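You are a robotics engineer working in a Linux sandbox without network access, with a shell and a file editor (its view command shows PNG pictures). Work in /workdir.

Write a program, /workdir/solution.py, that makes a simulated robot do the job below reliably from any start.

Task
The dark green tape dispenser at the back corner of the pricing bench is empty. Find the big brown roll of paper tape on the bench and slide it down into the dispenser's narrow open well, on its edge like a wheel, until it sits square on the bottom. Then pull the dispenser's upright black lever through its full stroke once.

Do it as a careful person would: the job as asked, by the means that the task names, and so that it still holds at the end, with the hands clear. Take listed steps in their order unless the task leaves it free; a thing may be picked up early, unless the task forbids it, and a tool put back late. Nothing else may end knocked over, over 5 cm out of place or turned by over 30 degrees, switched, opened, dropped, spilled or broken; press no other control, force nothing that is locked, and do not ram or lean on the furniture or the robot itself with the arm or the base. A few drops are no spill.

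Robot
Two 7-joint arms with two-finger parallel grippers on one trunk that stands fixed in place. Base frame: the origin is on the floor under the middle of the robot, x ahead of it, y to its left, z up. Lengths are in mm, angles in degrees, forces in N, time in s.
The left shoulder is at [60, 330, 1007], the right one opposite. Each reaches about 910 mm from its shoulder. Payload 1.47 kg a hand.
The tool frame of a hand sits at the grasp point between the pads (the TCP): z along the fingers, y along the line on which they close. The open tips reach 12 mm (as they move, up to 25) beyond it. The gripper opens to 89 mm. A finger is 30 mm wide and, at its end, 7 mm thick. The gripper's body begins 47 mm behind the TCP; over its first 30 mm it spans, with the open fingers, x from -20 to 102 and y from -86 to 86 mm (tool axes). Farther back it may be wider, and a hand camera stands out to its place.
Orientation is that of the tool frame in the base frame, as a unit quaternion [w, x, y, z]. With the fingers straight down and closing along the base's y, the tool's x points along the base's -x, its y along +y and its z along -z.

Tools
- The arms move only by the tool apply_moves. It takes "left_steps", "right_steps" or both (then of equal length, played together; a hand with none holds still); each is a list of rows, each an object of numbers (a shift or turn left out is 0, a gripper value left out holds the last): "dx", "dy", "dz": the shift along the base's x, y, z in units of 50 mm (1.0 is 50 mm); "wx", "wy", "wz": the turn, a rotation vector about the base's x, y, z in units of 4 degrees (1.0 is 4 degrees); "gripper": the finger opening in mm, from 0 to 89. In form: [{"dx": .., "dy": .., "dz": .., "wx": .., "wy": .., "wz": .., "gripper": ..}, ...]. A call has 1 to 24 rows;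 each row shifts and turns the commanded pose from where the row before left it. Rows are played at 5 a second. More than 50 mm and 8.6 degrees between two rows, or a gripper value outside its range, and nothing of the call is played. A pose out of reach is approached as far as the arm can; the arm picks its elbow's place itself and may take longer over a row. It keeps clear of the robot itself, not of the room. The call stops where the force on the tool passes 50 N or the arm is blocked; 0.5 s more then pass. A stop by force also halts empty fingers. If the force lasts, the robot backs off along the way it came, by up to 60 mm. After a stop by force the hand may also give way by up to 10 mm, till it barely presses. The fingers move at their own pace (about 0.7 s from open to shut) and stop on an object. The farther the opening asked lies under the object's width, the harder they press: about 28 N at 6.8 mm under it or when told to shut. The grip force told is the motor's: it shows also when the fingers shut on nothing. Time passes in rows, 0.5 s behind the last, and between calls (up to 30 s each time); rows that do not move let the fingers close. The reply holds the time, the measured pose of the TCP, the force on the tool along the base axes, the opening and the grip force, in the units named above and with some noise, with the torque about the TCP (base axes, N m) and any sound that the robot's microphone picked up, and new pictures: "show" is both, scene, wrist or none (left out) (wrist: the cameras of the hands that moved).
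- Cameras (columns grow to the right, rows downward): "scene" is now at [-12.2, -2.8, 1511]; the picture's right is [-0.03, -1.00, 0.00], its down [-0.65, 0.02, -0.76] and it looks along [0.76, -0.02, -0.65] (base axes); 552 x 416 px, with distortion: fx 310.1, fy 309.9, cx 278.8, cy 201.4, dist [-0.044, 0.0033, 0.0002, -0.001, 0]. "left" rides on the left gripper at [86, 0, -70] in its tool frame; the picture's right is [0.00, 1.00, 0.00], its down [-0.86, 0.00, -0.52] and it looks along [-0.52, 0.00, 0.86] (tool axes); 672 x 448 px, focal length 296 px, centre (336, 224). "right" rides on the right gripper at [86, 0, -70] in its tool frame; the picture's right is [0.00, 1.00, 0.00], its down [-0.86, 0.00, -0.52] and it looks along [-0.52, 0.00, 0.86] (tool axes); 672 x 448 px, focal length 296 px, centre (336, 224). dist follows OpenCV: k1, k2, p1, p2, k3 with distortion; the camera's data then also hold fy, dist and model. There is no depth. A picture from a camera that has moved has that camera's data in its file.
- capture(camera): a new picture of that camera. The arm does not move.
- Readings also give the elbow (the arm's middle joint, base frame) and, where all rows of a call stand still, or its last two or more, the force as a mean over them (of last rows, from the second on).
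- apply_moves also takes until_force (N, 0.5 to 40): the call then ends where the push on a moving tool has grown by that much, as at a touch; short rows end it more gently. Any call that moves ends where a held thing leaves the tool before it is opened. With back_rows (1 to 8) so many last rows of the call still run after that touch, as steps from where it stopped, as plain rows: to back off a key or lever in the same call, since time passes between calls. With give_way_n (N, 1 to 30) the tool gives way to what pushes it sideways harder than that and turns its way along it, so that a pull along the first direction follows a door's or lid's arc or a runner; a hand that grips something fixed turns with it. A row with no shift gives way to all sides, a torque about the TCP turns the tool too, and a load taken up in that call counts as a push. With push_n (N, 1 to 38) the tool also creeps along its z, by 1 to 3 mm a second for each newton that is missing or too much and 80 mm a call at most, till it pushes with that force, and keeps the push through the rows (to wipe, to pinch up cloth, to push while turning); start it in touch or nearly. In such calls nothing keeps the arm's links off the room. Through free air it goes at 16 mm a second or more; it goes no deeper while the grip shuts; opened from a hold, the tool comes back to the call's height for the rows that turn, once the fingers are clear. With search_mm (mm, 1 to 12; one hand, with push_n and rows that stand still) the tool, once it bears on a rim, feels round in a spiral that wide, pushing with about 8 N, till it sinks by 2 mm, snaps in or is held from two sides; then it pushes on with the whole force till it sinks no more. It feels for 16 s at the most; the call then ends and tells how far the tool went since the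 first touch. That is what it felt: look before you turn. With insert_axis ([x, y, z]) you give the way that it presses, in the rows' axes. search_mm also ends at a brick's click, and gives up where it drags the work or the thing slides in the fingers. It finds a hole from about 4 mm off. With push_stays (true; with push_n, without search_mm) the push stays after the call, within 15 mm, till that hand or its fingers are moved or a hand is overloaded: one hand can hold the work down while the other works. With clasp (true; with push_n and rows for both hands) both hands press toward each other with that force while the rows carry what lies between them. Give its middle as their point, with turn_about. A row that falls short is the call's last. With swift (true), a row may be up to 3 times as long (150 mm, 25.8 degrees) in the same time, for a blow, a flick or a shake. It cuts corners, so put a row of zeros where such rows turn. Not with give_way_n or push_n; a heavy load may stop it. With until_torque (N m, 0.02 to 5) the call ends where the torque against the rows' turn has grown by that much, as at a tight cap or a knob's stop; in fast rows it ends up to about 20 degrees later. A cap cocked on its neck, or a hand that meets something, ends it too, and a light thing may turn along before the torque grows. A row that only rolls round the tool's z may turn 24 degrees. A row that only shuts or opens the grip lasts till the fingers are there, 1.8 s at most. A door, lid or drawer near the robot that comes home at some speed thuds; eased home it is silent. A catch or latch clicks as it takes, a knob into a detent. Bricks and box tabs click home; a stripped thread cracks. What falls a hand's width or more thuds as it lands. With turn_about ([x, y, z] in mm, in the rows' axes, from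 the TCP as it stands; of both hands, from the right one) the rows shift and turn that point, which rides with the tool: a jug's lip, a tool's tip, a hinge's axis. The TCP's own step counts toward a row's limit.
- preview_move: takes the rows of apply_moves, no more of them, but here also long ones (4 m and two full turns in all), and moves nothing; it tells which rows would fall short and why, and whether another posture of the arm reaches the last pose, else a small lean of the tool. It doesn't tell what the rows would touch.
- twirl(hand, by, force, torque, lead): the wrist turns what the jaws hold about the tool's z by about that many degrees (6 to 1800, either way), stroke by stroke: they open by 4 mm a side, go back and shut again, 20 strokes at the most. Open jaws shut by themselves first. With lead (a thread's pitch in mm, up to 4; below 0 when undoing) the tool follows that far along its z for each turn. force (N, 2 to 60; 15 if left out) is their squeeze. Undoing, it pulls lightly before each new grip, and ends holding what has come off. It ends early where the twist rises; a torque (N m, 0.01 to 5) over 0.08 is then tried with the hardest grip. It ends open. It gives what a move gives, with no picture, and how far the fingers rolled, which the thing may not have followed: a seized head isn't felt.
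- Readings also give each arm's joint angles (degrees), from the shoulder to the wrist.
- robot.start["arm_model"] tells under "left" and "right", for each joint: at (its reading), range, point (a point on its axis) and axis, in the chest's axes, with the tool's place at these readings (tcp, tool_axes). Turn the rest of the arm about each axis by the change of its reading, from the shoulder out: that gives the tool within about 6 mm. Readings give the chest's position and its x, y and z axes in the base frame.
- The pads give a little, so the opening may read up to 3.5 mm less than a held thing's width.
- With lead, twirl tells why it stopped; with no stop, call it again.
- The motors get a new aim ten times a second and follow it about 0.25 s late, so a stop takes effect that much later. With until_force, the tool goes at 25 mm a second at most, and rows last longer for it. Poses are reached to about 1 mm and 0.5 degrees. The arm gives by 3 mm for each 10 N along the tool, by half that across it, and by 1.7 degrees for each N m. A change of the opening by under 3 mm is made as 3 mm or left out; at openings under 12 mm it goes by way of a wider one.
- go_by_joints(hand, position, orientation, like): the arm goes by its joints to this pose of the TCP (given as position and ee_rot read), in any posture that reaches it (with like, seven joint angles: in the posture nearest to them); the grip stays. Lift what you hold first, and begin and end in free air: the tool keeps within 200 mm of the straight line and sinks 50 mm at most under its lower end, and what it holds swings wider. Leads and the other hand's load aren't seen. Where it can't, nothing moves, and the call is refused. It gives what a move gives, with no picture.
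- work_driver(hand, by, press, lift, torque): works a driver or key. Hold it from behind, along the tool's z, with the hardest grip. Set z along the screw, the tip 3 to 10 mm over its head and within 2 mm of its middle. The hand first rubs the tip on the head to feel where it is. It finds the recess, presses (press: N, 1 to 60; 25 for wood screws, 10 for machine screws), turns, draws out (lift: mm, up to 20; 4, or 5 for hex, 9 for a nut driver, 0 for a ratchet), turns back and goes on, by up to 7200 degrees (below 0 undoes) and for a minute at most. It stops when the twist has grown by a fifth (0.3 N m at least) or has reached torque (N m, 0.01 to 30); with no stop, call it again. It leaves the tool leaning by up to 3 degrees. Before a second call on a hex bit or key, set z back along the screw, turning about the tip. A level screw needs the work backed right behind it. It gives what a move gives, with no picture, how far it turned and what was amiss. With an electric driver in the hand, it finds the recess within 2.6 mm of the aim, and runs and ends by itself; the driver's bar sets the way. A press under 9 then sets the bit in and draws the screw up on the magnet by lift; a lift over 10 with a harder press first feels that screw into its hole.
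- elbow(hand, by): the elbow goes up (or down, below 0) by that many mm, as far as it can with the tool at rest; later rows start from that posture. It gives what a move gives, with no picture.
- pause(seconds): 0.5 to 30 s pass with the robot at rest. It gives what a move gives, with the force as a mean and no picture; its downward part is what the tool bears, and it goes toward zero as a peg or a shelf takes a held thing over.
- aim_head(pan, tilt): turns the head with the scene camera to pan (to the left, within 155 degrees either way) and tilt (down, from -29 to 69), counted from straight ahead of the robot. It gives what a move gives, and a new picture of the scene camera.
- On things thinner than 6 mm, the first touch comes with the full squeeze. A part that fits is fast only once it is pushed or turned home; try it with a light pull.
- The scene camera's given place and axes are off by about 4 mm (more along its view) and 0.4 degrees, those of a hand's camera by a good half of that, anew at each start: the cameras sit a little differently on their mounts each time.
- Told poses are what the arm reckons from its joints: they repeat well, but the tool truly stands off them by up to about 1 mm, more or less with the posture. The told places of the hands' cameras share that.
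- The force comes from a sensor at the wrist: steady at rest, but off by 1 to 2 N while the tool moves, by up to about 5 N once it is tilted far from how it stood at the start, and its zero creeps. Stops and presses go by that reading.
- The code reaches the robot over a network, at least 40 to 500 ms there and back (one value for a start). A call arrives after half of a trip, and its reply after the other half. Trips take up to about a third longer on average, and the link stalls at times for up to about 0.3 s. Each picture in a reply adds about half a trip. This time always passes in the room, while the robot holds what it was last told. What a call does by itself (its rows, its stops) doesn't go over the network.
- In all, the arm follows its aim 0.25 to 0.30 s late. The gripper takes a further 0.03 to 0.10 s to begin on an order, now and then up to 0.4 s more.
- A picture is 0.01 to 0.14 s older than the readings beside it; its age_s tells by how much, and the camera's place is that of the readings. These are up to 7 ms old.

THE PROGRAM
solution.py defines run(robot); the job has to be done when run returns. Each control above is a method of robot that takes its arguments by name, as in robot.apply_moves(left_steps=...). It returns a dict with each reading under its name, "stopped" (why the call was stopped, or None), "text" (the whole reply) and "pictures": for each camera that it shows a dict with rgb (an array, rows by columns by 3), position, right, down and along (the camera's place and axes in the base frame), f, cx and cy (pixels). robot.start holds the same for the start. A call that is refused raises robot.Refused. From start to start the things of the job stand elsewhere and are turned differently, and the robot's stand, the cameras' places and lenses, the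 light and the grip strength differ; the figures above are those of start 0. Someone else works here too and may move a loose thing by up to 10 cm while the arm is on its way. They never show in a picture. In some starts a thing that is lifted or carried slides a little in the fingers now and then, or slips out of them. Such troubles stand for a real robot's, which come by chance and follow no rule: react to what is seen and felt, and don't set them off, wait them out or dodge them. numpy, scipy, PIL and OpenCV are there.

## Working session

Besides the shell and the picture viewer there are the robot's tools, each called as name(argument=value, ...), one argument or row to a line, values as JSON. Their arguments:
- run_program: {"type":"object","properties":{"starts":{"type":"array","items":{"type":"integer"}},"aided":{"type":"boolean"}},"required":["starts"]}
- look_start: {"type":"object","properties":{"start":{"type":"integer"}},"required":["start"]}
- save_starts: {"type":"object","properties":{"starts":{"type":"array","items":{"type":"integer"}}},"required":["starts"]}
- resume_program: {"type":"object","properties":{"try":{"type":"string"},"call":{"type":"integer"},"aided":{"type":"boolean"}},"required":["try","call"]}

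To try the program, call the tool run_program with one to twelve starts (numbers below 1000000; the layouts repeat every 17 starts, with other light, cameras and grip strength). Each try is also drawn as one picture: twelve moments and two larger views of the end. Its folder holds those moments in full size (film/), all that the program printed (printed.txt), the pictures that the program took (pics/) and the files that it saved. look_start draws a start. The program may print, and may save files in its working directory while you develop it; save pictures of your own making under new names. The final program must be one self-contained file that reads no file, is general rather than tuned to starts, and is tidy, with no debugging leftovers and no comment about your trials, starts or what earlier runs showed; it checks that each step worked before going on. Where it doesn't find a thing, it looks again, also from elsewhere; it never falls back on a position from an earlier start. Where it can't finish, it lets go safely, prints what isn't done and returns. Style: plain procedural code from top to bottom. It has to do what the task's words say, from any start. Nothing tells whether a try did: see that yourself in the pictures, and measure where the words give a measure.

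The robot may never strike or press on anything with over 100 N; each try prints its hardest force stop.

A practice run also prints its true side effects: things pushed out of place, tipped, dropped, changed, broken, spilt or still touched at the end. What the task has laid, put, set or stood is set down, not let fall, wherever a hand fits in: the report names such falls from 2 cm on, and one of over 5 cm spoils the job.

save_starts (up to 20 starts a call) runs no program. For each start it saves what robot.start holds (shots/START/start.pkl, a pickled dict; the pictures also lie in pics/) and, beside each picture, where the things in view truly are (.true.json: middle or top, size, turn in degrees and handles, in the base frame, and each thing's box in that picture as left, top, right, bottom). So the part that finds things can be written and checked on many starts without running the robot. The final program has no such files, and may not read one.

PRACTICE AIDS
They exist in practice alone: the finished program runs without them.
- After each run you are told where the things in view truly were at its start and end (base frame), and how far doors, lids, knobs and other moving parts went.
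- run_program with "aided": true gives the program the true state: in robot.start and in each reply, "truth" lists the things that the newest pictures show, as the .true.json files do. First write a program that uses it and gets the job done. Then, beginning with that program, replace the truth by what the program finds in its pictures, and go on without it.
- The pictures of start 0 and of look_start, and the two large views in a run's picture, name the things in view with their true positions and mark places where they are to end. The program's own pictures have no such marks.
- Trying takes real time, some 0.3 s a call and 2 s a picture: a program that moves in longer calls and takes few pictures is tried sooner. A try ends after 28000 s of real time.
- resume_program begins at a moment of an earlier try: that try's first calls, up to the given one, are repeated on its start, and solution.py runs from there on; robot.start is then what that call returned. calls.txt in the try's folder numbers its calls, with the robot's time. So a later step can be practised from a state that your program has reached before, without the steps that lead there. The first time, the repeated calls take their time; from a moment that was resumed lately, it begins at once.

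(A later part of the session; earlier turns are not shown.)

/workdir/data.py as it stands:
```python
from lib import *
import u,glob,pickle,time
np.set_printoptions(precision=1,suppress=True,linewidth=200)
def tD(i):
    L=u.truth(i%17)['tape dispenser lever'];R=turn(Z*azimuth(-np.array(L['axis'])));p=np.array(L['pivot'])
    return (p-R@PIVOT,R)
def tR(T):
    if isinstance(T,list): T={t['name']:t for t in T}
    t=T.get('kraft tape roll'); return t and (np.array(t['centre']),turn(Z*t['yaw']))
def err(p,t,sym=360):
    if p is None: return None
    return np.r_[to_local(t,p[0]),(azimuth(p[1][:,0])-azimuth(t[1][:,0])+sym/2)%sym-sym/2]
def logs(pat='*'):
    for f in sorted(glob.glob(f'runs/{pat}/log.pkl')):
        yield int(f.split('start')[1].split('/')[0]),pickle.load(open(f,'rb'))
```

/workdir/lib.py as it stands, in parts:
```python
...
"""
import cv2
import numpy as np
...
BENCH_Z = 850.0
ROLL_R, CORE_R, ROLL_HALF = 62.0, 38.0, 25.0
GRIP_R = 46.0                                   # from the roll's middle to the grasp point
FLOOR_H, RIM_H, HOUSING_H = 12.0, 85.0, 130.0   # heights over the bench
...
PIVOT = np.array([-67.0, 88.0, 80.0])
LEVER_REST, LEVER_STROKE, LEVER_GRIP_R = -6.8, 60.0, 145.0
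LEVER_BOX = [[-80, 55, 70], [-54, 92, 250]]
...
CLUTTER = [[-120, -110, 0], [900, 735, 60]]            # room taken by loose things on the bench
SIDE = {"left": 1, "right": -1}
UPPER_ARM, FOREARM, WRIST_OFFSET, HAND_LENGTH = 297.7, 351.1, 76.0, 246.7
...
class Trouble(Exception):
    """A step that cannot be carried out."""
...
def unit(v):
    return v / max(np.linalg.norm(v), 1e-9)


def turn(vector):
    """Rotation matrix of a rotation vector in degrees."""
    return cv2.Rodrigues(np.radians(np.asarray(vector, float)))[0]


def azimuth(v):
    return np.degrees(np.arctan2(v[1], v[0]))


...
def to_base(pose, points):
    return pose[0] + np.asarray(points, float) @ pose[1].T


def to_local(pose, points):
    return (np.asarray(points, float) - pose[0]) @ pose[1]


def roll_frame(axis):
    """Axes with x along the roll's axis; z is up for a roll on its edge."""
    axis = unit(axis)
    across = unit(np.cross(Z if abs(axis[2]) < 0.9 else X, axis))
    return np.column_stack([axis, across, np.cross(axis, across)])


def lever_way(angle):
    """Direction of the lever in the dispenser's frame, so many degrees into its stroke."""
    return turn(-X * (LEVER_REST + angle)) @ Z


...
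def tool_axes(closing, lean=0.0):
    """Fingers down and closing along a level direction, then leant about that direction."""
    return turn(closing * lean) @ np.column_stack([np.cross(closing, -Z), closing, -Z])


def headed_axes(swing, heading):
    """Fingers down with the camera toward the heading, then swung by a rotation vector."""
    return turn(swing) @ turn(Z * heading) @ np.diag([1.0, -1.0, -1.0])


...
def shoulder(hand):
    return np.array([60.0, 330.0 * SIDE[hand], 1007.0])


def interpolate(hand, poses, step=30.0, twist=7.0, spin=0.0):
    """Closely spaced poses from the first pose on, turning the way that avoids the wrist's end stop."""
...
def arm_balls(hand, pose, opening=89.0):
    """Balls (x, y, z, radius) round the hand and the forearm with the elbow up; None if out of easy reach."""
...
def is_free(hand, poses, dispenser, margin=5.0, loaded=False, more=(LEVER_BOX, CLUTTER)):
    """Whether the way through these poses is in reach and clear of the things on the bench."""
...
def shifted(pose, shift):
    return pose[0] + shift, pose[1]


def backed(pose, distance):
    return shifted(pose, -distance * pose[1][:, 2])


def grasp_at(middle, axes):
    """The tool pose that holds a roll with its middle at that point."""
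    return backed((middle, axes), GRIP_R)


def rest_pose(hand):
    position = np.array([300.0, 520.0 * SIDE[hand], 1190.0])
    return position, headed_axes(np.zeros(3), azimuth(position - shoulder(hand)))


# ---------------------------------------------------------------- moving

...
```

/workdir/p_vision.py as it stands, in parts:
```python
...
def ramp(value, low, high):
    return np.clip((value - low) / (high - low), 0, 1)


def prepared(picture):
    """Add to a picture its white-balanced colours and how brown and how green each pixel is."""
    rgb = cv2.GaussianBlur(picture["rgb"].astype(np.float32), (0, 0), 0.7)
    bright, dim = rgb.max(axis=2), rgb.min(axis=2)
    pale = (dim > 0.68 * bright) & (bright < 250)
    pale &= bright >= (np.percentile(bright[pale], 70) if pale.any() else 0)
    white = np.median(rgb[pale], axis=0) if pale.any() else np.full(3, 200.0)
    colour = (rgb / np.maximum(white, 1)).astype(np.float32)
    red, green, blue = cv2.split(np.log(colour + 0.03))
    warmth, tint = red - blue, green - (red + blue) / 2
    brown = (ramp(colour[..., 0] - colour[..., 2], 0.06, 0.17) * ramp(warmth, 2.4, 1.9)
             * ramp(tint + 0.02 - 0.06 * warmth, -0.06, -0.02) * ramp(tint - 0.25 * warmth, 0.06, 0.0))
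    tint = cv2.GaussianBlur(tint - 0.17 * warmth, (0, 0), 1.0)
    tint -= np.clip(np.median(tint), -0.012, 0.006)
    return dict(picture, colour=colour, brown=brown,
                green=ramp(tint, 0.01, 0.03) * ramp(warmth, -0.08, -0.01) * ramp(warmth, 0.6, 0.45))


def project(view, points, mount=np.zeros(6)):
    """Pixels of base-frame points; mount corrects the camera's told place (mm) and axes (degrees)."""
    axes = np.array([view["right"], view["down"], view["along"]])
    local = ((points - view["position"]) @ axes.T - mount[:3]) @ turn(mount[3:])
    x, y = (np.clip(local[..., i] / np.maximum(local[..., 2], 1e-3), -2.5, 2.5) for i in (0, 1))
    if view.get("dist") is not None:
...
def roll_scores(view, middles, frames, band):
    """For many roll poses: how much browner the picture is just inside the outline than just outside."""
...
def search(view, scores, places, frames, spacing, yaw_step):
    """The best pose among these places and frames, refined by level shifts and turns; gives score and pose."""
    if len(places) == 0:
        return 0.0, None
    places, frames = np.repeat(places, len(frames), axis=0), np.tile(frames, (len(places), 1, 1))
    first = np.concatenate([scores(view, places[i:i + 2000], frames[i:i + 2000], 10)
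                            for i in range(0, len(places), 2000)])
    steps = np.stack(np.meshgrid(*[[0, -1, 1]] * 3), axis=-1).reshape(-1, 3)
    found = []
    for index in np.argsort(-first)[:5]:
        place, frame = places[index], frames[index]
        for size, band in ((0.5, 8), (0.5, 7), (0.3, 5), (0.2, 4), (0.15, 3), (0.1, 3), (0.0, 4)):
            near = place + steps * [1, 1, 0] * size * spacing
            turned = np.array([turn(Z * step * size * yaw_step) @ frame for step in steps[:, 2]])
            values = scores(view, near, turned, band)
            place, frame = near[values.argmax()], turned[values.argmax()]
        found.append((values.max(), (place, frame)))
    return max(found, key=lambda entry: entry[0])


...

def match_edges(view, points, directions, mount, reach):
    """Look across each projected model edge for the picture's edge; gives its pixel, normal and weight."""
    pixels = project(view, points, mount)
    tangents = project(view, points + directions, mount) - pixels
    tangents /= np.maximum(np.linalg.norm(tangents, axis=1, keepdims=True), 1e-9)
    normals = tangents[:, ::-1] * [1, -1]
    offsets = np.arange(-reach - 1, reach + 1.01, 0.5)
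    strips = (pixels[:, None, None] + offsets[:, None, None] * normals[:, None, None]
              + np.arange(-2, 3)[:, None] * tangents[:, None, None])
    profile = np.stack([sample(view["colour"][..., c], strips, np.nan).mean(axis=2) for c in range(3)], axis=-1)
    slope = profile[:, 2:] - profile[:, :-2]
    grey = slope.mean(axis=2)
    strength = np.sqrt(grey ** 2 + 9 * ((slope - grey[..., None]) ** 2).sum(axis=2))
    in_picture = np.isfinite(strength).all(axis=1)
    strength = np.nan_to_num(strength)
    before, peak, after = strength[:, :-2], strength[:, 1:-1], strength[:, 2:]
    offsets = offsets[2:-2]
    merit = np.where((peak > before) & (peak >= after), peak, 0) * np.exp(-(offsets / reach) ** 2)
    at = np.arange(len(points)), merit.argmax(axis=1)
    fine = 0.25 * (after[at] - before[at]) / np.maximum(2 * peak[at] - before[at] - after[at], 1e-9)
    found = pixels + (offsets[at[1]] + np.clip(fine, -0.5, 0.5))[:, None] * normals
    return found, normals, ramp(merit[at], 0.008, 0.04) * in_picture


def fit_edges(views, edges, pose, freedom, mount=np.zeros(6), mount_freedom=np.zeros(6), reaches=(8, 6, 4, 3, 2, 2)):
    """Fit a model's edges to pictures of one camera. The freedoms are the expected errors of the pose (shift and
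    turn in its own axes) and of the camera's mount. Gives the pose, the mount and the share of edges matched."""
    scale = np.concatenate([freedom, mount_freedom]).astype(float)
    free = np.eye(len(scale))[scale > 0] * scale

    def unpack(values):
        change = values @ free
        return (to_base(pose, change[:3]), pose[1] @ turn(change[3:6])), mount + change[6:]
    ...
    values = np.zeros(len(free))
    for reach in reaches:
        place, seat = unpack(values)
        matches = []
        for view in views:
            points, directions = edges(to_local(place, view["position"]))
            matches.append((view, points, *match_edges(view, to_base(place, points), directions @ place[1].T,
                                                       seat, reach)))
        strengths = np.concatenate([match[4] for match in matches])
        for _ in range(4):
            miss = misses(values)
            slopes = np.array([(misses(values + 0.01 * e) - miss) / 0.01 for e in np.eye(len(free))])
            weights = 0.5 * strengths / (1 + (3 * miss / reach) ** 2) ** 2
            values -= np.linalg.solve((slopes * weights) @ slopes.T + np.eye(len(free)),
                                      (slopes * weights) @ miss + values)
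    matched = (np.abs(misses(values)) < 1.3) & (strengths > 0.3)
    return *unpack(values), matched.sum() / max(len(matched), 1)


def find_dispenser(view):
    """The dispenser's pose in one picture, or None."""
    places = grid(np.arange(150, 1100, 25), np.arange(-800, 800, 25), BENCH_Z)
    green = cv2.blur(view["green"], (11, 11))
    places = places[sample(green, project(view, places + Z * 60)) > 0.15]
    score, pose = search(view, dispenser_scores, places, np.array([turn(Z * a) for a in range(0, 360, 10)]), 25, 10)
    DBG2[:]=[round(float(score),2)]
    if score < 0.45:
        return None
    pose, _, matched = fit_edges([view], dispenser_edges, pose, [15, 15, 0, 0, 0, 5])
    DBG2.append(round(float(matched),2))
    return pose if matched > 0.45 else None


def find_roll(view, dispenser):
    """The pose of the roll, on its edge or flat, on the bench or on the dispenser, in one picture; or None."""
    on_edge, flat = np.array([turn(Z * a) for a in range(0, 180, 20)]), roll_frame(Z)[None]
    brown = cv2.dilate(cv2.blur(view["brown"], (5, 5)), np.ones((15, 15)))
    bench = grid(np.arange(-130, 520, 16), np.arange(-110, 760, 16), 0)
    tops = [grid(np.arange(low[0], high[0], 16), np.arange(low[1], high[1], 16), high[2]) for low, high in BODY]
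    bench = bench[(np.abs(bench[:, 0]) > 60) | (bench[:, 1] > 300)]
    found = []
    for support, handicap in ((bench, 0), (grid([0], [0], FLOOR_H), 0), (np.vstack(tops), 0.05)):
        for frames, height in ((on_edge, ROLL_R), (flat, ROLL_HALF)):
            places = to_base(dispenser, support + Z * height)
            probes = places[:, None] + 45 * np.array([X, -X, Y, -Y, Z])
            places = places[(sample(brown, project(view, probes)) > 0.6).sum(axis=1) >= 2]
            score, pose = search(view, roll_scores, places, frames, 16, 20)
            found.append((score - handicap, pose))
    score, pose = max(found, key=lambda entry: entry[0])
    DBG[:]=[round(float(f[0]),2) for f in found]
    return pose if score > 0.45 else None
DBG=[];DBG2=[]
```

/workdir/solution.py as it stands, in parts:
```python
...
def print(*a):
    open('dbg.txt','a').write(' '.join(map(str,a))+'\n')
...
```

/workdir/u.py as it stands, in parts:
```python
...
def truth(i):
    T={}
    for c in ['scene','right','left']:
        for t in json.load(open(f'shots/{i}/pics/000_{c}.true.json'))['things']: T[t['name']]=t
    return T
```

```bash
cd /workdir && mkdir -p old && cp p_*.py lib.py old/ && python - <<'E'
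import re
s=open('p_vision.py').read()
s=s.replace('''    DBG2[:]=[round(float(score),2)]\n''','').replace('''    DBG2.append(round(float(matched),2))\n''','').replace('''    DBG[:]=[round(float(f[0]),2) for f in found]\n''','').replace('DBG=[];DBG2=[]\n','')
s=s.replace('''    return dict(picture, colour=colour, brown=brown,
                green=ramp(tint, 0.01, 0.03) * ramp(warmth, -0.08, -0.01) * ramp(warmth, 0.6, 0.45))


def project(view, points, mount=np.zeros(6)):
    """Pixels of base-frame points; mount corrects the camera's told place (mm) and axes (degrees)."""
    axes = np.array([view["right"], view["down"], view["along"]])
    local = ((points - view["position"]) @ axes.T - mount[:3]) @ turn(mount[3:])
''','''    green = ramp(tint, 0.01, 0.03) * ramp(warmth, -0.08, -0.01) * ramp(warmth, 0.6, 0.45)
    axes = np.column_stack([picture["right"], picture["down"], picture["along"]])
    return dict(picture, position=np.array(picture["position"], float), axes=axes,
                colour=colour, brown=brown, green=green)


def remounted(view, mount):
    """The view with its camera's told place (mm) and axes (degrees) corrected, in the camera's own axes."""
    return dict(view, position=view["position"] + view["axes"] @ mount[:3], axes=view["axes"] @ turn(mount[3:]))


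def project(view, points):
    """Pixels of base-frame points."""
    local = (points - view["position"]) @ view["axes"]
''')
s=s.replace('def match_edges(view, points, directions, mount, reach):','def match_edges(view, points, directions, reach):')
s=s.replace('project(view, points, mount)','project(view, points)').replace('project(view, points + directions, mount)','project(view, points + directions)')
a=s.index('def fit_edges');b=s.index('        strengths = np.concatenate')
s=s[:a]+'''def fit_edges(views, edges, pose, freedom, mount_freedom=(0,) * 6, widest=16):
    """Fit a model's edges to pictures of one camera. The freedoms are the expected errors of the pose (shift and
    turn in its own axes) and of the camera's mount. Gives the share of edges matched, the pose and the mount."""
    scale = np.concatenate([freedom, mount_freedom]).astype(float)
    free = np.eye(len(scale))[scale > 0] * scale

    def unpack(values):
        change = values @ free
        return (to_base(pose, change[:3]), pose[1] @ turn(change[3:6])), change[6:]

    def misses(values):
        place, mount = unpack(values)
        return np.concatenate([np.sum((project(remounted(view, mount), to_base(place, points)) - found) * normals, 1)
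                               for view, points, found, normals, _ in matches])

    values = np.zeros(len(free))
    for reach in [pixels for pixels in (16, 12, 8, 6, 4, 3, 2, 2) if pixels <= widest]:
        place, mount = unpack(values)
        matches = []
        for view in views:
            points, directions = edges(to_local(place, view["position"]))
            found = match_edges(remounted(view, mount), to_base(place, points), directions @ place[1].T, reach)
            matches.append((view, points, *found))
'''+s[b:]
s=s.replace('return *unpack(values), matched.sum() / max(len(matched), 1)','return matched.sum() / max(len(matched), 1), *unpack(values)')
s=s.replace('pose, _, matched = fit_edges([view], dispenser_edges, pose, [15, 15, 0, 0, 0, 5])','matched, pose, _ = fit_edges([view], dispenser_edges, pose, [15, 15, 0, 0, 0, 5], widest=8)')
s=s.replace('return max(found, key=lambda entry: entry[0])','return best(found)').replace('score, pose = max(found, key=lambda entry: entry[0])','score, pose = best(found)')
s=s.replace('''def prepared(picture):''','''def best(entries):
    """The entry whose first item, its score, is highest."""
    return max(entries, key=lambda entry: entry[0])


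def prepared(picture):''')
s=s.rstrip()+'''


def measure_roll(view, dispenser, expected):
    """The exact pose of the roll in a hand camera's picture, or None."""
    found = find_roll(view, dispenser)
    matched, pose, _ = best(
        fit_edges([view], roll_edges, guess, [0, 10, 10, 0, 0, 0] if lies_flat(guess) else [10, 10, 0, 0, 0, 10],
                  [0, 0, 5, 0, 0, 0], widest) for guess in (found or expected, expected) for widest in (16, 6))
    return pose if matched > 0.6 else found


def measure_slide(view, tool, before):
    """How far the held roll's middle lies from its proper place in the hand, in the tool's axes."""
    frame = tool[1][:, [1, 2, 0]]
    places = to_base(tool, [[x, 0, GRIP_R + z] for x in range(-36, 37, 3) for z in range(-15, 37, 3)])
    brownest = places[roll_scores(view, places, np.tile(frame, (len(places), 1, 1)), 3).argmax()]
    guesses = [brownest + z * tool[1][:, 2] for z in (-5, 0, 5)]
    guesses += [to_base(tool, before + (GRIP_R + z) * Z) for z in (0, 6, 12, 18)]
    matched, pose, _ = best(fit_edges([view], roll_edges, (guess, frame), [2, 8, 8, 0, 0, 0], widest=12)
                            for guess in guesses)
    return to_local(tool, pose[0]) - GRIP_R * Z if matched > 0.6 else before


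'''
open('p_vision.py','w').write(s)

s=open('p_head.py').read()
s=s.replace('GRIP_R = 46.0 ','GRIP_R = 44.0 ')
s=s.replace('''SIDE = {''','''ROLL_ROOM = [[-120, -110, 0], [900, 735, 2 * ROLL_R]]  # room in which the roll may stand
SIDE = {''')
s=s.replace('''def lever_way(angle):
    """Direction of the lever in the dispenser's frame, so many degrees into its stroke."""
    return turn(-X * (LEVER_REST + angle)) @ Z
''','''def lies_flat(roll):
    return abs(roll[1][2, 0]) > 0.7


def same_place(roll, other, distance, angle):
    """Whether two roll poses agree within a distance and an angle between their axes."""
    return (roll is not None and np.linalg.norm(roll[0] - other[0]) < distance
            and abs(roll[1][:, 0] @ other[1][:, 0]) > np.cos(np.radians(angle)))
''')
open('p_head.py','w').write(s)

s=open('p_motion.py').read()
a=s.index('# ---------------------------------------------------------------- moving')
open('p_reach.py','w').write(s[:a])
E
cat > p_plan.py <<'E'
# ---------------------------------------------------------------- planning

def route(hand, here, goal, dispenser):
    """Way points that bring the empty hand to the goal, or None."""
    home = (np.array([380.0, 200.0 * SIDE[hand], 1170.0]), rest_pose(hand)[1])
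    outs, ins = ([[], [shifted(pose, Z * max(0, BENCH_Z + 300 - pose[0][2]))],
                  [(0.35 * home[0] + 0.65 * pose[0], pose[1])], [(0.7 * home[0] + 0.3 * pose[0], pose[1])]]
                 for pose in (here, goal))
    vias = sorted((first + middle + last for middle in ([], [home]) for first in outs for last in ins), key=len)
    for margin in (20, 10, 2):
        for via in vias:
            if is_free(hand, [here, *via, goal], dispenser, margin, more=(LEVER_BOX, ROLL_ROOM)):
                return [*via, goal]
    return None


def survey_poses(hand, dispenser):
    """Poses from which the hand's camera sees the well from three sides."""
    target = to_base(dispenser, [0, 30, RIM_H])
    heading = azimuth(target - shoulder(hand))
    for spin in (-90, 0, 90):
        for lean in range(0, 51, 10):
            axes = headed_axes(-lean * (turn(Z * heading) @ Y), heading + spin)
            pose = backed((target + 25 * axes[:, 0], axes), (210 - 25 * axes[2, 0]) / -axes[2, 2])
            if is_free(hand, [pose, pose], dispenser, margin=22):
                yield pose
                break


def eased(hand, middle, axes):
    """The pose that holds a roll at that point, with the fingers leant outward as far as the reach needs."""
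    side = turn(Z * azimuth(middle - shoulder(hand))) @ Y
    for lean in range(0, 55, 5):
        pose = grasp_at(middle, turn(-lean * side) @ axes)
        if arm_balls(hand, shifted(pose, 20 * Z)) is not None:
            break
    return pose


def grasp_poses(hand, roll, style):
    """Four poses that take a standing roll by its faces: high over it, just over it, round it and holding it.
    The style is the closing direction, the hand's lean about the roll's axis and the angle by which the hand
    tips a far roll toward itself."""
    closing, lean, tip = style
    axis = roll[1][:, 0] * np.sign(roll[1][:, 0] @ closing)
    upright = tool_axes(axis, lean)
    out = -upright[:, 2]
    tipping = turn(tip * np.cross(axis, Z))
    axes = tipping @ upright
    foot = roll[0] - np.sign(tip) * ROLL_HALF * axis - ROLL_R * Z
    return [eased(hand, roll[0] + 50 * out + 65 * Z, axes), (roll[0] + (GRIP_R + 48) * out, axes),
            (roll[0] + GRIP_R * out, axes), grasp_at(foot + tipping @ (roll[0] - foot), axes)]


def grasp_styles(hand, roll, dispenser, effort):
    """The styles in which the hand can take the roll, plainest first, up to an effort in degrees of lean."""
    away = roll[1][:, 0] * (1 if roll[1][:, 0] @ (roll[0] - shoulder(hand)) > 0 else -1)
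    choices = sorted((abs(lean) + 5 * tip, lean, tip) for lean in range(-50, 51, 10) for tip in (0, 11, 17, 24, 32))
    styles = ((sign * away, lean, sign * tip) for cost, lean, tip in choices if cost <= effort for sign in (1, -1))
    return list(islice((style for style in styles
                        if is_free(hand, grasp_poses(hand, roll, style), dispenser, margin=2)), 6))


def ways_to_well(hand, roll, dispenser):
    """Ways over the dispenser's housing and past its lever; the last two poses are over the well and in it."""
    for sign in (1, -1):
        axes = tool_axes(sign * dispenser[1][:, 0])
        passes = [eased(hand, to_base(dispenser, [14, y, HOUSING_H + ROLL_R + 26]), axes)
                  for y in (250, 150, 50) if y < to_local(dispenser, roll[0])[1]]
        yield passes + [grasp_at(to_base(dispenser, Z * (ROLL_R + z)), axes) for z in (RIM_H + 33, FLOOR_H)]


def ways_to_bench(hand, roll, dispenser):
    """Ways to a place on the bench in front of the dispenser from which a hand can take the roll to the well."""
    middle = to_base(dispenser, [-50, 370, ROLL_R])
    for effort in (10, 30):
        for yaw in (0, -20, 20, -40, 40):
            place = (middle, dispenser[1] @ turn(Z * yaw))
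            if any(plan_for(other, place, dispenser, ways_to_well, effort) for other in SIDE):
                for style in grasp_styles(hand, place, dispenser, 30):
                    seat = grasp_poses(hand, place, style)[-1]
                    yield [eased(hand, middle + 85 * Z, seat[1]), shifted(seat, 35 * Z), seat]


def plan_for(hand, roll, dispenser, ways, effort):
    """A style of grasp and the way on which the hand then carries the roll, or None."""
    styles = grasp_styles(hand, roll, dispenser, effort)
    for way in ways(hand, roll, dispenser) if styles else ():
        if is_free(hand, [way[0], *way[:-1]], dispenser, loaded=True, more=[LEVER_BOX]):
            for style in styles:
                hold = grasp_poses(hand, roll, style)[-1]
                for height in (85, 155):
                    lifted = eased(hand, to_base(hold, GRIP_R * Z) + height * Z, hold[1])
                    if is_free(hand, [lifted, lifted, way[0]], dispenser, loaded=True):
                        return style, [lifted, *way]
    return None


def plan_carry(roll, dispenser):
    """Which hand takes the roll, whether it goes to the well or first to a handier place, and how."""
    for effort in (30, 50, 210):
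        for ways in (ways_to_well, ways_to_bench):
            for hand in SIDE:
                plan = plan_for(hand, roll, dispenser, ways, effort)
                if plan:
                    return hand, ways is ways_to_well, *plan
    raise Trouble("the roll stands where no hand can take it")


def lever_pose(dispenser, style, angle):
    """The pose that holds the lever so many degrees into its stroke, with a pad behind the handle."""
    sign, lean = style
    frame = dispenser[1] @ turn(-X * (LEVER_REST + angle))
    return to_base(dispenser, PIVOT) + LEVER_GRIP_R * frame[:, 2], frame @ tool_axes(sign * Y, -sign * lean)


def plan_lever(dispenser):
    """Which hand pulls the lever and in which style."""
    for lean in (30, 15, 45, 0, 60):
        for hand in ("right", "left"):
            for sign in (1, -1):
                stroke = [lever_pose(dispenser, (sign, lean), angle) for angle in range(0, 64, 9)]
                ready = backed(stroke[0], 75)
                if (is_free(hand, [ready, *stroke], dispenser, more=[CLUTTER])
                        and route(hand, rest_pose(hand), ready, dispenser)):
                    return hand, (sign, lean)
    raise Trouble("no hand reaches the lever")


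E
cat > p_motion.py <<'E'
# ---------------------------------------------------------------- moving and looking
# "now" holds the robot's latest readings, each hand's last aim and the correction of each hand camera's mount.

def tool_pose(now, hand):
    w, x, y, z = now[hand + "_ee_rot"]
    return np.array(now[hand + "_position"], float), Rotation.from_quat([x, y, z, w]).as_matrix()


def rows_to(now, hand, poses, step, twist):
    """Rows through the poses, from the last pose asked for or, after a stop, from the measured one."""
    last = now.get(hand + "_aim") or tool_pose(now, hand)
    rows = []
    for pose in interpolate(hand, [last, *poses], step, twist, SIDE[hand] * now[hand + "_joint angles"][6]):
        shift = (pose[0] - last[0]) / 50
        spin = Rotation.from_matrix(pose[1] @ last[1].T).as_rotvec(degrees=True) / 4
        rows.append(dict(zip(("dx", "dy", "dz", "wx", "wy", "wz"), map(float, [*shift, *spin]))))
        last = pose
    return rows


def play(robot, now, hand, rows, **options):
    """Play rows for one hand; tells whether they ran without a stop."""
    for first in range(0, len(rows), 24):
        now.update(robot.apply_moves(**{hand + "_steps": rows[first:first + 24]}, **options))
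        if now["stopped"]:
            now[hand + "_aim"] = None
            return False
    return True


def move(robot, now, hand, poses, step, twist=7.0, **options):
    """Move one hand through the poses, by so many mm and degrees a row; tells whether it arrived."""
    played = play(robot, now, hand, rows_to(now, hand, poses, step, twist), **options)
    miss = np.linalg.norm(tool_pose(now, hand)[0] - poses[-1][0])
    arrived = played and miss < 5 + np.linalg.norm(now[hand + "_force"])
    now[hand + "_aim"] = poses[-1] if arrived and "out of reach" not in now["text"] else None
    return arrived


def set_fingers(robot, now, hand, opening):
    play(robot, now, hand, [{"gripper": float(opening)}, {"dx": 0.0}, {"dx": 0.0}])


def grips(now, hand, width):
    """Whether the fingers press on something of that width."""
    return abs(now[hand + "_grip_width"] - width) < 4 and now[hand + "_gripper_force"] > 5


def travel(robot, now, hand, goal, dispenser):
    """Bring the empty hand to the goal; tells whether it got there."""
    way = route(hand, tool_pose(now, hand), goal, dispenser)
    return way is not None and move(robot, now, hand, way, 35)


def park(robot, now, hands, dispenser):
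    """Take empty hands out of the way and out of the head camera's view."""
    for hand in hands:
        for _ in range(4):
            if (np.linalg.norm(tool_pose(now, hand)[0] - rest_pose(hand)[0]) < 20
                    or travel(robot, now, hand, rest_pose(hand), dispenser)):
                break
            here = tool_pose(now, hand)
            move(robot, now, hand, [eased(hand, to_base(here, GRIP_R * Z) + 40 * Z, here[1])], 10, until_force=10)
        else:
            raise Trouble(f"the {hand} hand finds no clear way back")


def look(robot, now, camera):
    """A picture taken at rest."""
    now.update(robot.pause(seconds=0.5))
    view = prepared(robot.capture(camera=camera)["pictures"][camera])
    return remounted(view, now.get(camera + "_mount", np.zeros(6)))


def look_around(robot, now):
    """Pictures of the bench, as many as are asked for: from the head in several aims, then from the parked hands."""
    for pan, tilt in ((8, 50), (-15, 45), (30, 45), (8, 35), (8, 65)):
        now.update(robot.aim_head(pan=pan, tilt=tilt))
        yield look(robot, now, "scene")
    for hand in SIDE:
        for y in (350, 100):
            move(robot, now, hand, [(np.array([500.0, y * SIDE[hand], 1280.0]), headed_axes(-50 * Y, 0))], 35)
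            view = look(robot, now, hand)
            move(robot, now, hand, [rest_pose(hand)], 35)
            yield view


E
cat > p_main.py <<'E'
# ---------------------------------------------------------------- the job

def locate_dispenser(robot, now):
    for view in look_around(robot, now):
        dispenser = find_dispenser(view)
        if dispenser:
            return dispenser
    raise Trouble("the dispenser was not found")


def locate_roll(robot, now, dispenser):
    park(robot, now, SIDE, dispenser)
    for view in look_around(robot, now):
        roll = find_roll(view, dispenser)
        if roll:
            return roll
    raise Trouble("the roll was not found on the bench")


def survey(robot, now, hand, dispenser):
    """Measure the dispenser from close by, together with the mount of the hand's camera."""
    for _ in range(2):
        views = [look(robot, now, hand) for pose in survey_poses(hand, dispenser)
                 if travel(robot, now, hand, pose, dispenser)]
        for shift in ([0, 0, 0], [8, 0, 0], [-8, 0, 0], [0, 8, 0], [0, -8, 0]) if views else ():
            matched, pose, mount = fit_edges(views, dispenser_edges, shifted(dispenser, shift),
                                             [15, 15, 1, 0, 0, 3], [1.7, 1.7, 5, 0.25, 0.25, 0.25])
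            if matched > 0.65:
                now[hand + "_mount"] = mount
                return pose
        park(robot, now, [hand], dispenser)
        dispenser = locate_dispenser(robot, now)
    raise Trouble("the dispenser's well could not be measured")


def take_roll(robot, now, hand, roll, style, dispenser):
    """Close in on the roll, looking on the way, and grip it. Gives whether it is held and where it was last seen."""
    if not travel(robot, now, hand, grasp_poses(hand, roll, style)[0], dispenser):
        return False, None
    seen = measure_roll(look(robot, now, hand), dispenser, roll)
    if not same_place(seen, roll, 8, 5):
        return False, seen
    high, over, _, _ = grasp_poses(hand, seen, style)
    move(robot, now, hand, [over], 15)
    roll = measure_roll(look(robot, now, hand), dispenser, seen)
    if not same_place(roll, seen, 6, 5):
        move(robot, now, hand, [high], 15)
        return False, roll
    _, over, around, hold = grasp_poses(hand, roll, style)
    if move(robot, now, hand, [over, around], 5, until_force=5):
        set_fingers(robot, now, hand, 62)
        move(robot, now, hand, [hold], 3)
        set_fingers(robot, now, hand, 0)
        if grips(now, hand, 2 * ROLL_HALF):
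            return True, roll
        set_fingers(robot, now, hand, 62)
        move(robot, now, hand, [around], 3)
        set_fingers(robot, now, hand, 89)
    move(robot, now, hand, [over, high], 15)
    return False, roll


def carry_roll(robot, now, hand, way, tolerance):
    """Carry the roll along the way and lower it until it bears, making up for its slide in the fingers.
    Tells whether it then sits at the way's end, within a tolerance in height."""
    slide = np.zeros(3)
    for leg in (way[:2], way[2:-1]):
        if leg and not move(robot, now, hand, [shifted(pose, -pose[1] @ slide) for pose in leg], 22):
            return False
        slide = measure_slide(look(robot, now, hand), tool_pose(now, hand), slide)
    over, seat = way[-2:]
    drift = np.zeros(3)
    for across in (0, 0, 3, -3, 0):
        shift = drift + seat[1] @ (across * Y - slide)
        move(robot, now, hand, [shifted(over, shift - 10 * Z)], 10)
        if grips(now, hand, 2 * ROLL_HALF):
            move(robot, now, hand, [shifted(seat, shift + z * Z) for z in np.arange(15, -15, -2.5)], 10, until_force=5)
        if not grips(now, hand, 2 * ROLL_HALF):
            return False
        bears = bool(now["stopped"])
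        slide = measure_slide(look(robot, now, hand), tool_pose(now, hand), slide)
        if bears and abs(to_base(tool_pose(now, hand), slide)[2] - seat[0][2]) < tolerance:
            return True
        sideways = np.array(now[hand + "_force"]) * [1, 1, 0]
        if np.linalg.norm(sideways) > 3:
            drift += 2.5 * unit(sideways)
    return False


def carry_back(robot, now, hand, way, hold):
    """Take the roll back along its way and lower it where it stood."""
    nearest = np.argmin([np.linalg.norm(pose[0] - tool_pose(now, hand)[0]) for pose in way[:-1]])
    if move(robot, now, hand, [*way[nearest::-1], shifted(hold, 40 * Z)], 15):
        move(robot, now, hand, [shifted(hold, -15 * Z)], 3, until_force=5)


def let_go(robot, now, hand):
    """Open the fingers and draw the hand back off the roll."""
    set_fingers(robot, now, hand, 70)
    here = tool_pose(now, hand)
    move(robot, now, hand, [backed(here, 50), eased(hand, backed(here, 90 - GRIP_R)[0], here[1])], 15)
    set_fingers(robot, now, hand, 89)


def load_roll(robot, now, dispenser):
    """Seat the roll in the well. Gives the dispenser's pose as measured from close by."""
    roll = None
    measured = {}
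    for _ in range(30):
        roll = roll or locate_roll(robot, now, dispenser)
        if lies_flat(roll):
            raise Trouble("the roll lies flat")
        hand, to_well, style, way = plan_carry(roll, dispenser)
        park(robot, now, [other for other in SIDE if other != hand], dispenser)
        if to_well and measured.get(hand) is not dispenser:
            dispenser = measured[hand] = measured.get(hand) or survey(robot, now, hand, dispenser)
            plan = plan_for(hand, roll, dispenser, ways_to_well, 210)
            if not plan:
                continue
            style, way = plan
        held, roll = take_roll(robot, now, hand, roll, style, dispenser)
        if not held:
            continue
        seated = carry_roll(robot, now, hand, way, 6 if to_well else 12)
        if not seated and grips(now, hand, 2 * ROLL_HALF):
            carry_back(robot, now, hand, way, grasp_poses(hand, roll, style)[-1])
        let_go(robot, now, hand)
        roll = None
        if seated and to_well:
            goal = (to_base(dispenser, Z * (FLOOR_H + ROLL_R)), dispenser[1])
            if same_place(measure_roll(look(robot, now, hand), dispenser, goal), goal, 15, 8):
                return dispenser
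    raise Trouble("the roll could not be seated in the well")


def lever_angle(now, hand, dispenser):
    arm = to_local(dispenser, tool_pose(now, hand)[0]) - PIVOT
    return np.degrees(np.arctan2(arm[1], arm[2])) - LEVER_REST


def stroke_lever(robot, now, hand, style, dispenser):
    """Pull the held lever until it meets its end stop, then ease it home. Gives the farthest angle reached."""
    aim = LEVER_STROKE - 6
    moving = move(robot, now, hand, [lever_pose(dispenser, style, a) for a in np.linspace(0, aim, 21)[1:]], 10)
    angles = [lever_angle(now, hand, dispenser)]
    while moving and aim < LEVER_STROKE + 14 and np.linalg.norm(now[hand + "_force"]) < 43:
        aim += 1
        moving = move(robot, now, hand, [lever_pose(dispenser, style, aim)], 2)
        angles.append(lever_angle(now, hand, dispenser))
        if len(angles) > 2 and angles[-1] > LEVER_STROKE - 3 and angles[-1] - angles[-3] < 0.9:
            break
    back = [*np.arange(angles[-1] - 1, 6, -3), *np.arange(min(angles[-1], 6), 0, -0.5), 0]
    move(robot, now, hand, [lever_pose(dispenser, style, angle) for angle in back], 10)
    return max(angles)


def pull_lever(robot, now, dispenser):
    hand, style = plan_lever(dispenser)
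    park(robot, now, [other for other in SIDE if other != hand], dispenser)
    hold = lever_pose(dispenser, style, 0)
    for _ in range(3):
        reached = 0
        if travel(robot, now, hand, backed(hold, 75), dispenser):
            set_fingers(robot, now, hand, 60)
            if move(robot, now, hand, [hold], 10, until_force=6):
                set_fingers(robot, now, hand, 0)
                if grips(now, hand, LEVER_WIDTH):
                    reached = stroke_lever(robot, now, hand, style, dispenser)
                set_fingers(robot, now, hand, 60)
            move(robot, now, hand, [backed(hold, 75)], 15)
        park(robot, now, [hand], dispenser)
        if reached > LEVER_STROKE - 3:
            return
    raise Trouble("the lever did not go through its full stroke")


def run(robot):
    now = dict(robot.start)
    undone = "loading the roll and pulling the lever"
    try:
        for hand in SIDE:
            move(robot, now, hand, [rest_pose(hand)], 35)
        dispenser = locate_dispenser(robot, now)
        dispenser = load_roll(robot, now, dispenser)
        undone = "pulling the lever"
        pull_lever(robot, now, dispenser)
        print("Done: the roll sits in the well and the lever went through its stroke once.")
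    except (Trouble, robot.Refused) as trouble:
        print(f"Not done: {undone} ({trouble}).")
        for hand in SIDE:
            if grips(now, hand, 2 * ROLL_HALF):
                move(robot, now, hand, [shifted(tool_pose(now, hand), -200 * Z)], 10, until_force=5)
            if now[hand + "_gripper_force"] > 5:
                let_go(robot, now, hand)
E
sed -i 's/^import cv2$/from itertools import islice\n\nimport cv2/; s/^LEVER_REST, LEVER_STROKE, LEVER_GRIP_R = -6.8, 60.0, 145.0/LEVER_REST, LEVER_STROKE = -6.8, 60.0           # degrees from upright, toward the front\nLEVER_GRIP_R, LEVER_WIDTH = 145.0, 26.0/' p_head.py
cat > p_dev.py <<'E'


# ======== dev trailer
import pickle, time as _t
np.set_printoptions(precision=1,suppress=True,linewidth=200)
LOG=[];TR={}
def say(*a): open('dbg.txt','a').write(' '.join(map(str,a))+'\n')
def _troll():
    t=TR.get('kraft tape roll'); return t and (np.array(t['centre']),t['yaw'],t['tilt'])
def _tD():
    L=TR.get('tape dispenser lever')
    if not L: return None
    R=turn(Z*azimuth(-np.array(L['axis'])));return (np.array(L['pivot'])-R@PIVOT,R)
def _p(r): return None if r is None else (r[0].round(1),round(azimuth(r[1][:,0])%180,1),'FLAT' if lies_flat(r) else '')
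class Proxy:
    def __init__(s,r): s.r=r;s.start=r.start;s.Refused=r.Refused
    def __getattr__(s,n):
        f=getattr(s.r,n)
        def g(**k):
            r=f(**k)
            for t in r.get('truth') or []: TR[t['name']]=t
            if n=='capture': LOG.append(dict(cam=k['camera'],pic=r['pictures'][k['camera']],truth=r.get('truth'),now=TR.get('now')))
            elif 'time' in r: TR['now']={a:b for a,b in r.items() if a not in('pictures','truth','text')}
            if n=='apply_moves':
                h='left' if 'left_steps' in k else 'right'
                x=[l[:110] for l in r['text'].split('\n') if not l.startswith(('left_','right_','chest','head','time')) and 'joints allow' not in l]
                if x: say('   !',r['time'],h,r[h+'_position'],r[h+'_force'],r[h+'_grip_width'],x)
            return r
        return g
def _wrap(name,show):
    f=globals()[name]
    def g(*a,**k):
        t0=_t.process_time();r=f(*a,**k);s=show(r,*a)
        if s is not None: say(TR['now']['time'],name,*s,f'cpu{_t.process_time()-t0:.1f}')
        if LOG and name in('measure_roll','measure_slide'): LOG[-1].update(tag=name,args=a[1:],out=r)
        return r
    globals()[name]=g
def _dD(r): return (_p(r),'err',_tD() and to_local(_tD(),r[0]))
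_wrap('locate_dispenser',lambda r,*a:_dD(r))
_wrap('survey',lambda r,rb,now,h,D:(h,*_dD(r),now[h+'_mount']))
_wrap('locate_roll',lambda r,*a:(_p(r),'true',_troll()))
_wrap('measure_roll',lambda r,*a:(_p(r),'true',_troll()))
_wrap('measure_slide',lambda r,v,T,b:(r,'true',_troll() and to_local(T,_troll()[0])-GRIP_R*Z,'mid',to_base(T,r+GRIP_R*Z)))
_wrap('plan_carry',lambda r,*a:(r[0],r[1],r[2][1:]))
_wrap('plan_lever',lambda r,*a:r)
_wrap('take_roll',lambda r,rb,now,h,*a:(r[0],now[h+'_grip_width'],now[h+'_gripper_force']))
_wrap('carry_roll',lambda r,rb,now,h,*a:(r,now[h+'_grip_width']))
_wrap('travel',lambda r,*a:None if r else ('FAILED',a[2],a[3][0]))
_wrap('lever_angle',lambda r,now,h,D:(round(r,1),round(float(np.linalg.norm(now[h+'_force'])),1),round(float(np.linalg.norm(now[h+'_torque'])),2),now[h+'_grip_width']))
_run=run
def run(robot):
    try: _run(Proxy(robot))
    finally: pickle.dump(LOG,open('log.pkl','wb'))
E
cat > build.sh <<'E'
cat p_head.py p_vision.py p_reach.py p_plan.py p_motion.py p_main.py > lib.py
cat lib.py $@ > solution.py
E
sh build.sh p_dev.py
cat > tp.py <<'E'
from data import *
def check(roll,D):
    t0=time.time();out=[]
    for it in range(2):
        try: h,tw,style,way=plan_carry(roll,D)
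        except Trouble: out.append('NOPLAN');break
        g=grasp_poses(h,roll,style);here=rest_pose(h);s=f"{h[0]}{'W' if tw else 'B'}{style[1:]}"
        if tw:
            S=list(survey_poses(h,D));s+=f' sv{len(S)}'
            for p in S:
                if route(h,here,p,D): here=p
                else: s+=' NOSURVEYROUTE'
        if not route(h,here,g[0],D): s+=' NOROUTE1'
        if not route(h,rest_pose(h),g[0],D): s+=' NOROUTE2'
        b=eased(h,backed(way[-1],90-GRIP_R)[0],way[-1][1])
        if not route(h,b,rest_pose(h),D): s+=' NOBACK'
        out.append(s)
        if tw: break
        roll=(to_base(way[-1],GRIP_R*Z),roll_frame(way[-1][1][:,1]))
    return out,round(time.time()-t0,1)
if __name__=='__main__':
  for i in range(17):
    D=tD(i);roll=tR(u.truth(i))
    print(i,*check(roll,D),plan_lever(D))
E
python tp.py
```

```text
0 ['rW(-20, 0) sv3'] 0.1 ('right', (-1, 30))
1 ['lW(0, 0) sv3 NOBACK'] 0.1 ('right', (1, 30))
2 ['lB(50, 0)', 'rW(30, 0) sv3'] 0.7 ('left', (-1, 30))
3 ['lW(0, 0) sv3 NOBACK'] 0.1 ('right', (1, 30))
4 ['lB(0, 0)', 'rW(0, 0) sv3'] 0.2 ('right', (-1, 30))
5 ['lW(0, 0) sv3 NOBACK'] 0.2 ('right', (1, 30))
6 ['lW(0, 0) sv3 NOBACK'] 0.1 ('right', (1, 30))
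7 ['lB(0, 0)', 'rW(-30, 0) sv3'] 0.5 ('right', (-1, 30))
8 ['lW(0, 0) sv3 NOBACK'] 0.1 ('right', (1, 30))
9 ['lB(0, 0)', 'rW(0, 0) sv3'] 0.2 ('right', (-1, 30))
10 ['lB(0, 0)', 'rW(0, 0) sv3'] 0.2 ('right', (-1, 30))
11 ['lB(-10, 0)', 'rW(-30, 0) sv3'] 0.4 ('left', (-1, 30))
12 ['lW(0, 0) sv3 NOBACK'] 0.1 ('right', (1, 30))
13 ['lW(0, 0) sv3 NOBACK'] 0.1 ('right', (1, 30))
14 ['lW(0, 0) sv3 NOBACK'] 0.1 ('right', (1, 30))
15 ['lW(0, 0) sv3 NOBACK'] 0.1 ('right', (1, 30))
16 ['lB(0, 17)', 'rW(-30, 0) sv3'] 0.7 ('left', (-1, 30))
```

```bash
cd /workdir && python - <<'E'
s=open('p_plan.py').read()
a=s.index('    outs, ins =');b=s.index('    vias = sorted')
s=s[:a]+'''    outs, ins = ([[], [eased(hand, np.maximum(to_base(pose, GRIP_R * Z), [-np.inf, -np.inf, BENCH_Z + 255]), pose[1])],
                  [(0.35 * home[0] + 0.65 * pose[0], pose[1])], [(0.7 * home[0] + 0.3 * pose[0], pose[1])],
                  [eased(hand, to_base(dispenser, [14, 250, 220]), pose[1])]] for pose in (here, goal))
'''+s[b:]
open('p_plan.py','w').write(s)
E
sh build.sh p_dev.py; python tp.py
cat > tp2.py <<'E'
from tp import *
from collections import Counter
from multiprocessing import Pool
def job(k):
    rng=np.random.default_rng(k);i=k%17
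    D=tD(i);roll=tR(u.truth(i))
    while True:
        a=rng.uniform(0,360);p=roll[0]+turn(Z*a)@X*rng.uniform(0,100)
        if to_local(D,p)[0]>-100: break
    R=roll[1]@turn(Z*rng.uniform(-25,25))
    return i,to_local(D,p).round(),round(azimuth(R[:,0])),*check((p,R),D)
with Pool(8) as P: res=P.map(job,range(340))
C=Counter()
for r in res:
    s=' '.join(r[3])
    if 'NO' in s: print(r)
    C[s[:2]]+=1
print(C,max(r[4] for r in res))
E
nproc; OMP_NUM_THREADS=1 python tp2.py
```

```text
0 ['rW(-20, 0) sv3'] 0.1 ('right', (-1, 30))
1 ['lW(0, 0) sv3'] 0.0 ('right', (1, 30))
2 ['lB(50, 0)', 'rW(30, 0) sv3'] 0.5 ('left', (-1, 30))
3 ['lW(0, 0) sv3'] 0.0 ('right', (1, 30))
4 ['lB(0, 0)', 'rW(0, 0) sv3'] 0.2 ('right', (-1, 30))
5 ['lW(0, 0) sv3'] 0.1 ('right', (1, 30))
6 ['lW(0, 0) sv3'] 0.0 ('right', (1, 30))
7 ['lB(0, 0)', 'rW(-30, 0) sv3'] 0.3 ('right', (-1, 30))
8 ['lW(0, 0) sv3'] 0.0 ('right', (1, 30))
9 ['lB(0, 0)', 'rW(0, 0) sv3'] 0.2 ('right', (-1, 30))
10 ['lB(0, 0)', 'rW(0, 0) sv3'] 0.2 ('right', (-1, 30))
11 ['lB(-10, 0)', 'rW(-30, 0) sv3'] 0.4 ('left', (-1, 30))
12 ['lW(0, 0) sv3'] 0.0 ('right', (1, 30))
13 ['lW(0, 0) sv3'] 0.0 ('right', (1, 30))
14 ['lW(0, 0) sv3'] 0.0 ('right', (1, 30))
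15 ['lW(0, 0) sv3'] 0.0 ('right', (1, 30))
16 ['lB(0, 17)', 'rW(-30, 0) sv3'] 0.8 ('left', (-1, 30))
2
(2, array([-47., 533.,  62.]), 134, ['NOPLAN'], 3.1)
(2, array([-40., 582.,  62.]), 117, ['NOPLAN'], 3.3)
(16, array([ 28., 493.,  62.]), -20, ['NOPLAN'], 3.1)
(2, array([-28., 524.,  62.]), 132, ['NOPLAN'], 3.3)
(2, array([-48., 525.,  62.]), 150, ['NOPLAN'], 3.5)
(2, array([-46., 531.,  62.]), 134, ['NOPLAN'], 3.4)
(15, array([-76., 144.,  62.]), 0, ['NOPLAN'], 0.9)
Counter({'lW': 179, 'lB': 138, 'rW': 16, 'NO': 7}) 4.2
```

run_program(
  starts=[0,1,16,9],
  aided=true,
)

```text
start 0: the program ran to its end; ended at 129 s after 68 calls; force stops 0; side effects: none; picture: runs/006_start0/film.png
truly, at the start (base frame, mm): kraft tape roll middle [498.0, 255.0, 912.0], turned 10.0 degrees; tape dispenser lever middle [508.0, -213.0, 1040.0], turned to -0.0 degrees (shut 0.0, open 60.0)
truly, at the end (base frame, mm): kraft tape roll middle [577.0, -290.0, 924.0], turned -180.0 degrees; tape dispenser lever middle [508.0, -213.0, 1040.0], turned to -0.0 degrees (shut 0.0, open 60.0)
truly, parts that move: tape dispenser lever turns from 0 (shut) to 60 (open) degrees: -0 at the start, -0 to 60 on the way, -0 at the end; thermometer read key slides from 0 (shut) to 3 (open) mm: -0 at the start, -0 to -0 on the way, -0 at the end; tub sealer press lever turns from 0 (shut) to 35 (open) degrees: -0 at the start, -0 to -0 on the way, -0 at the end; tub sealer carriage slides from 0 (shut) to 120 (open) mm: 0 at the start, 0 to 0 on the way, 0 at the end; tub sealer power switch turns from -25 (shut) to 25 (open) degrees: -25 at the start, -25 to -25 on the way, -25 at the end; pricing bench fourth bay top drawer slides from 0 (shut) to 336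 (open) mm: 0 at the start, 0 to 0 on the way, 0 at the end
Done: the roll sits in the well and the lever went through its stroke once.

start 1: the program ran to its end; ended at 142 s after 68 calls; force stops 0; side effects: none; picture: runs/006_start1/film.png
truly, at the start (base frame, mm): kraft tape roll middle [340.0, 453.0, 912.0], turned -7.0 degrees; tape dispenser roll well top [425.0, -138.0, 862.0], turned 180.0 degrees; tape dispenser lever middle [358.0, -63.0, 1040.0], turned to -0.0 degrees (shut 0.0, open 60.0); tub sealer press lever middle [680.0, -23.0, 1068.0], turned to -0.0 degrees (shut 0.0, open 35.0); tub sealer power switch middle [567.0, -60.0, 871.0], turned to -25.0 degrees (shut -25.0, open 25.0); cabbage pickle tub middle [498.0, 260.0, 880.0], turned 180.0 degrees
truly, at the end (base frame, mm): kraft tape roll middle [426.0, -136.0, 923.0], turned 0.0 degrees; tape dispenser lever middle [358.0, -63.0, 1040.0], turned to -0.0 degrees (shut 0.0, open 60.0); thermometer read key middle [440.0, 495.0, 881.0], slid to -0.0 (shut 0.0, open 3.0); infrared thermometer middle [440.0, 477.0, 864.0], turned 180.0 degrees; cabbage pickle tub middle [498.0, 260.0, 880.0], turned 180.0 degrees
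truly, parts that move: tape dispenser lever turns from 0 (shut) to 60 (open) degrees: -0 at the start, -0 to 60 on the way, -0 at the end; tub sealer press lever turns from 0 (shut) to 35 (open) degrees: -0 at the start, -0 to -0 on the way, -0 at the end; tub sealer power switch turns from -25 (shut) to 25 (open) degrees: -25 at the start, -25 to -25 on the way, -25 at the end; thermometer read key slides from 0 (shut) to 3 (open) mm: -0 at the start, -0 to -0 on the way, -0 at the end; tub sealer carriage slides from 0 (shut) to 120 (open) mm: 0 at the start, 0 to 0 on the way, 0 at the end
Done: the roll sits in the well and the lever went through its stroke once.

start 16: the program ran to its end; ended at 235 s after 120 calls; force stops 0; side effects: none; picture: runs/006_start16/film.png
truly, at the start (base frame, mm): kraft tape roll middle [770.0, 183.0, 912.0], turned -9.0 degrees; tape dispenser roll well top [486.0, -186.0, 862.0], turned 135.0 degrees; tape dispenser lever middle [492.0, -86.0, 1040.0], turned to -0.0 degrees (shut 0.0, open 60.0); tub sealer press lever middle [747.0, -285.0, 1068.0], turned to -0.0 degrees (shut 0.0, open 35.0)
truly, at the end (base frame, mm): kraft tape roll middle [489.0, -182.0, 924.0], turned 135.0 degrees; tape dispenser lever middle [492.0, -86.0, 1040.0], turned to -0.0 degrees (shut 0.0, open 60.0)
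truly, parts that move: tape dispenser lever turns from 0 (shut) to 60 (open) degrees: -0 at the start, -0 to 60 on the way, -0 at the end; tub sealer press lever turns from 0 (shut) to 35 (open) degrees: -0 at the start, -0 to -0 on the way, -0 at the end; thermometer read key slides from 0 (shut) to 3 (open) mm: -0 at the start, -0 to -0 on the way, -0 at the end; pricing bench fourth bay top drawer slides from 0 (shut) to 336 (open) mm: 0 at the start, 0 to 0 on the way, 0 at the end; tub sealer power switch turns from -25 (shut) to 25 (open) degrees: -25 at the start, -25 to -25 on the way, -25 at the end; tub sealer carriage slides from 0 (shut) to 120 (open) mm: 0 at the start, 0 to 0 on the way, 0 at the end
Done: the roll sits in the well and the lever went through its stroke once.

start 9: the program ran to its end; ended at 176 s after 97 calls; force stops 0; side effects: none; picture: runs/006_start9/film.png
truly, at the start (base frame, mm): kraft tape roll middle [700.0, 288.0, 912.0], turned 42.0 degrees; tape dispenser lever middle [508.0, -213.0, 1040.0], turned to -0.0 degrees (shut 0.0, open 60.0)
truly, at the end (base frame, mm): kraft tape roll middle [576.0, -292.0, 924.0], turned 0.0 degrees; tape dispenser lever middle [508.0, -213.0, 1040.0], turned to -0.0 degrees (shut 0.0, open 60.0)
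truly, parts that move: tape dispenser lever turns from 0 (shut) to 60 (open) degrees: -0 at the start, -0 to -0 on the way, -0 at the end; thermometer read key slides from 0 (shut) to 3 (open) mm: -0 at the start, -0 to -0 on the way, -0 at the end; pricing bench fourth bay top drawer slides from 0 (shut) to 336 (open) mm: 0 at the start, 0 to 0 on the way, 0 at the end; tub sealer press lever turns from 0 (shut) to 35 (open) degrees: -0 at the start, -0 to -0 on the way, -0 at the end; tub sealer carriage slides from 0 (shut) to 120 (open) mm: 0 at the start, 0 to 0 on the way, 0 at the end; tub sealer power switch turns from -25 (shut) to 25 (open) degrees: -25 at the start, -25 to -25 on the way, -25 at the end
Not done: loading the roll and pulling the lever (the roll stands where no hand can take it).
```

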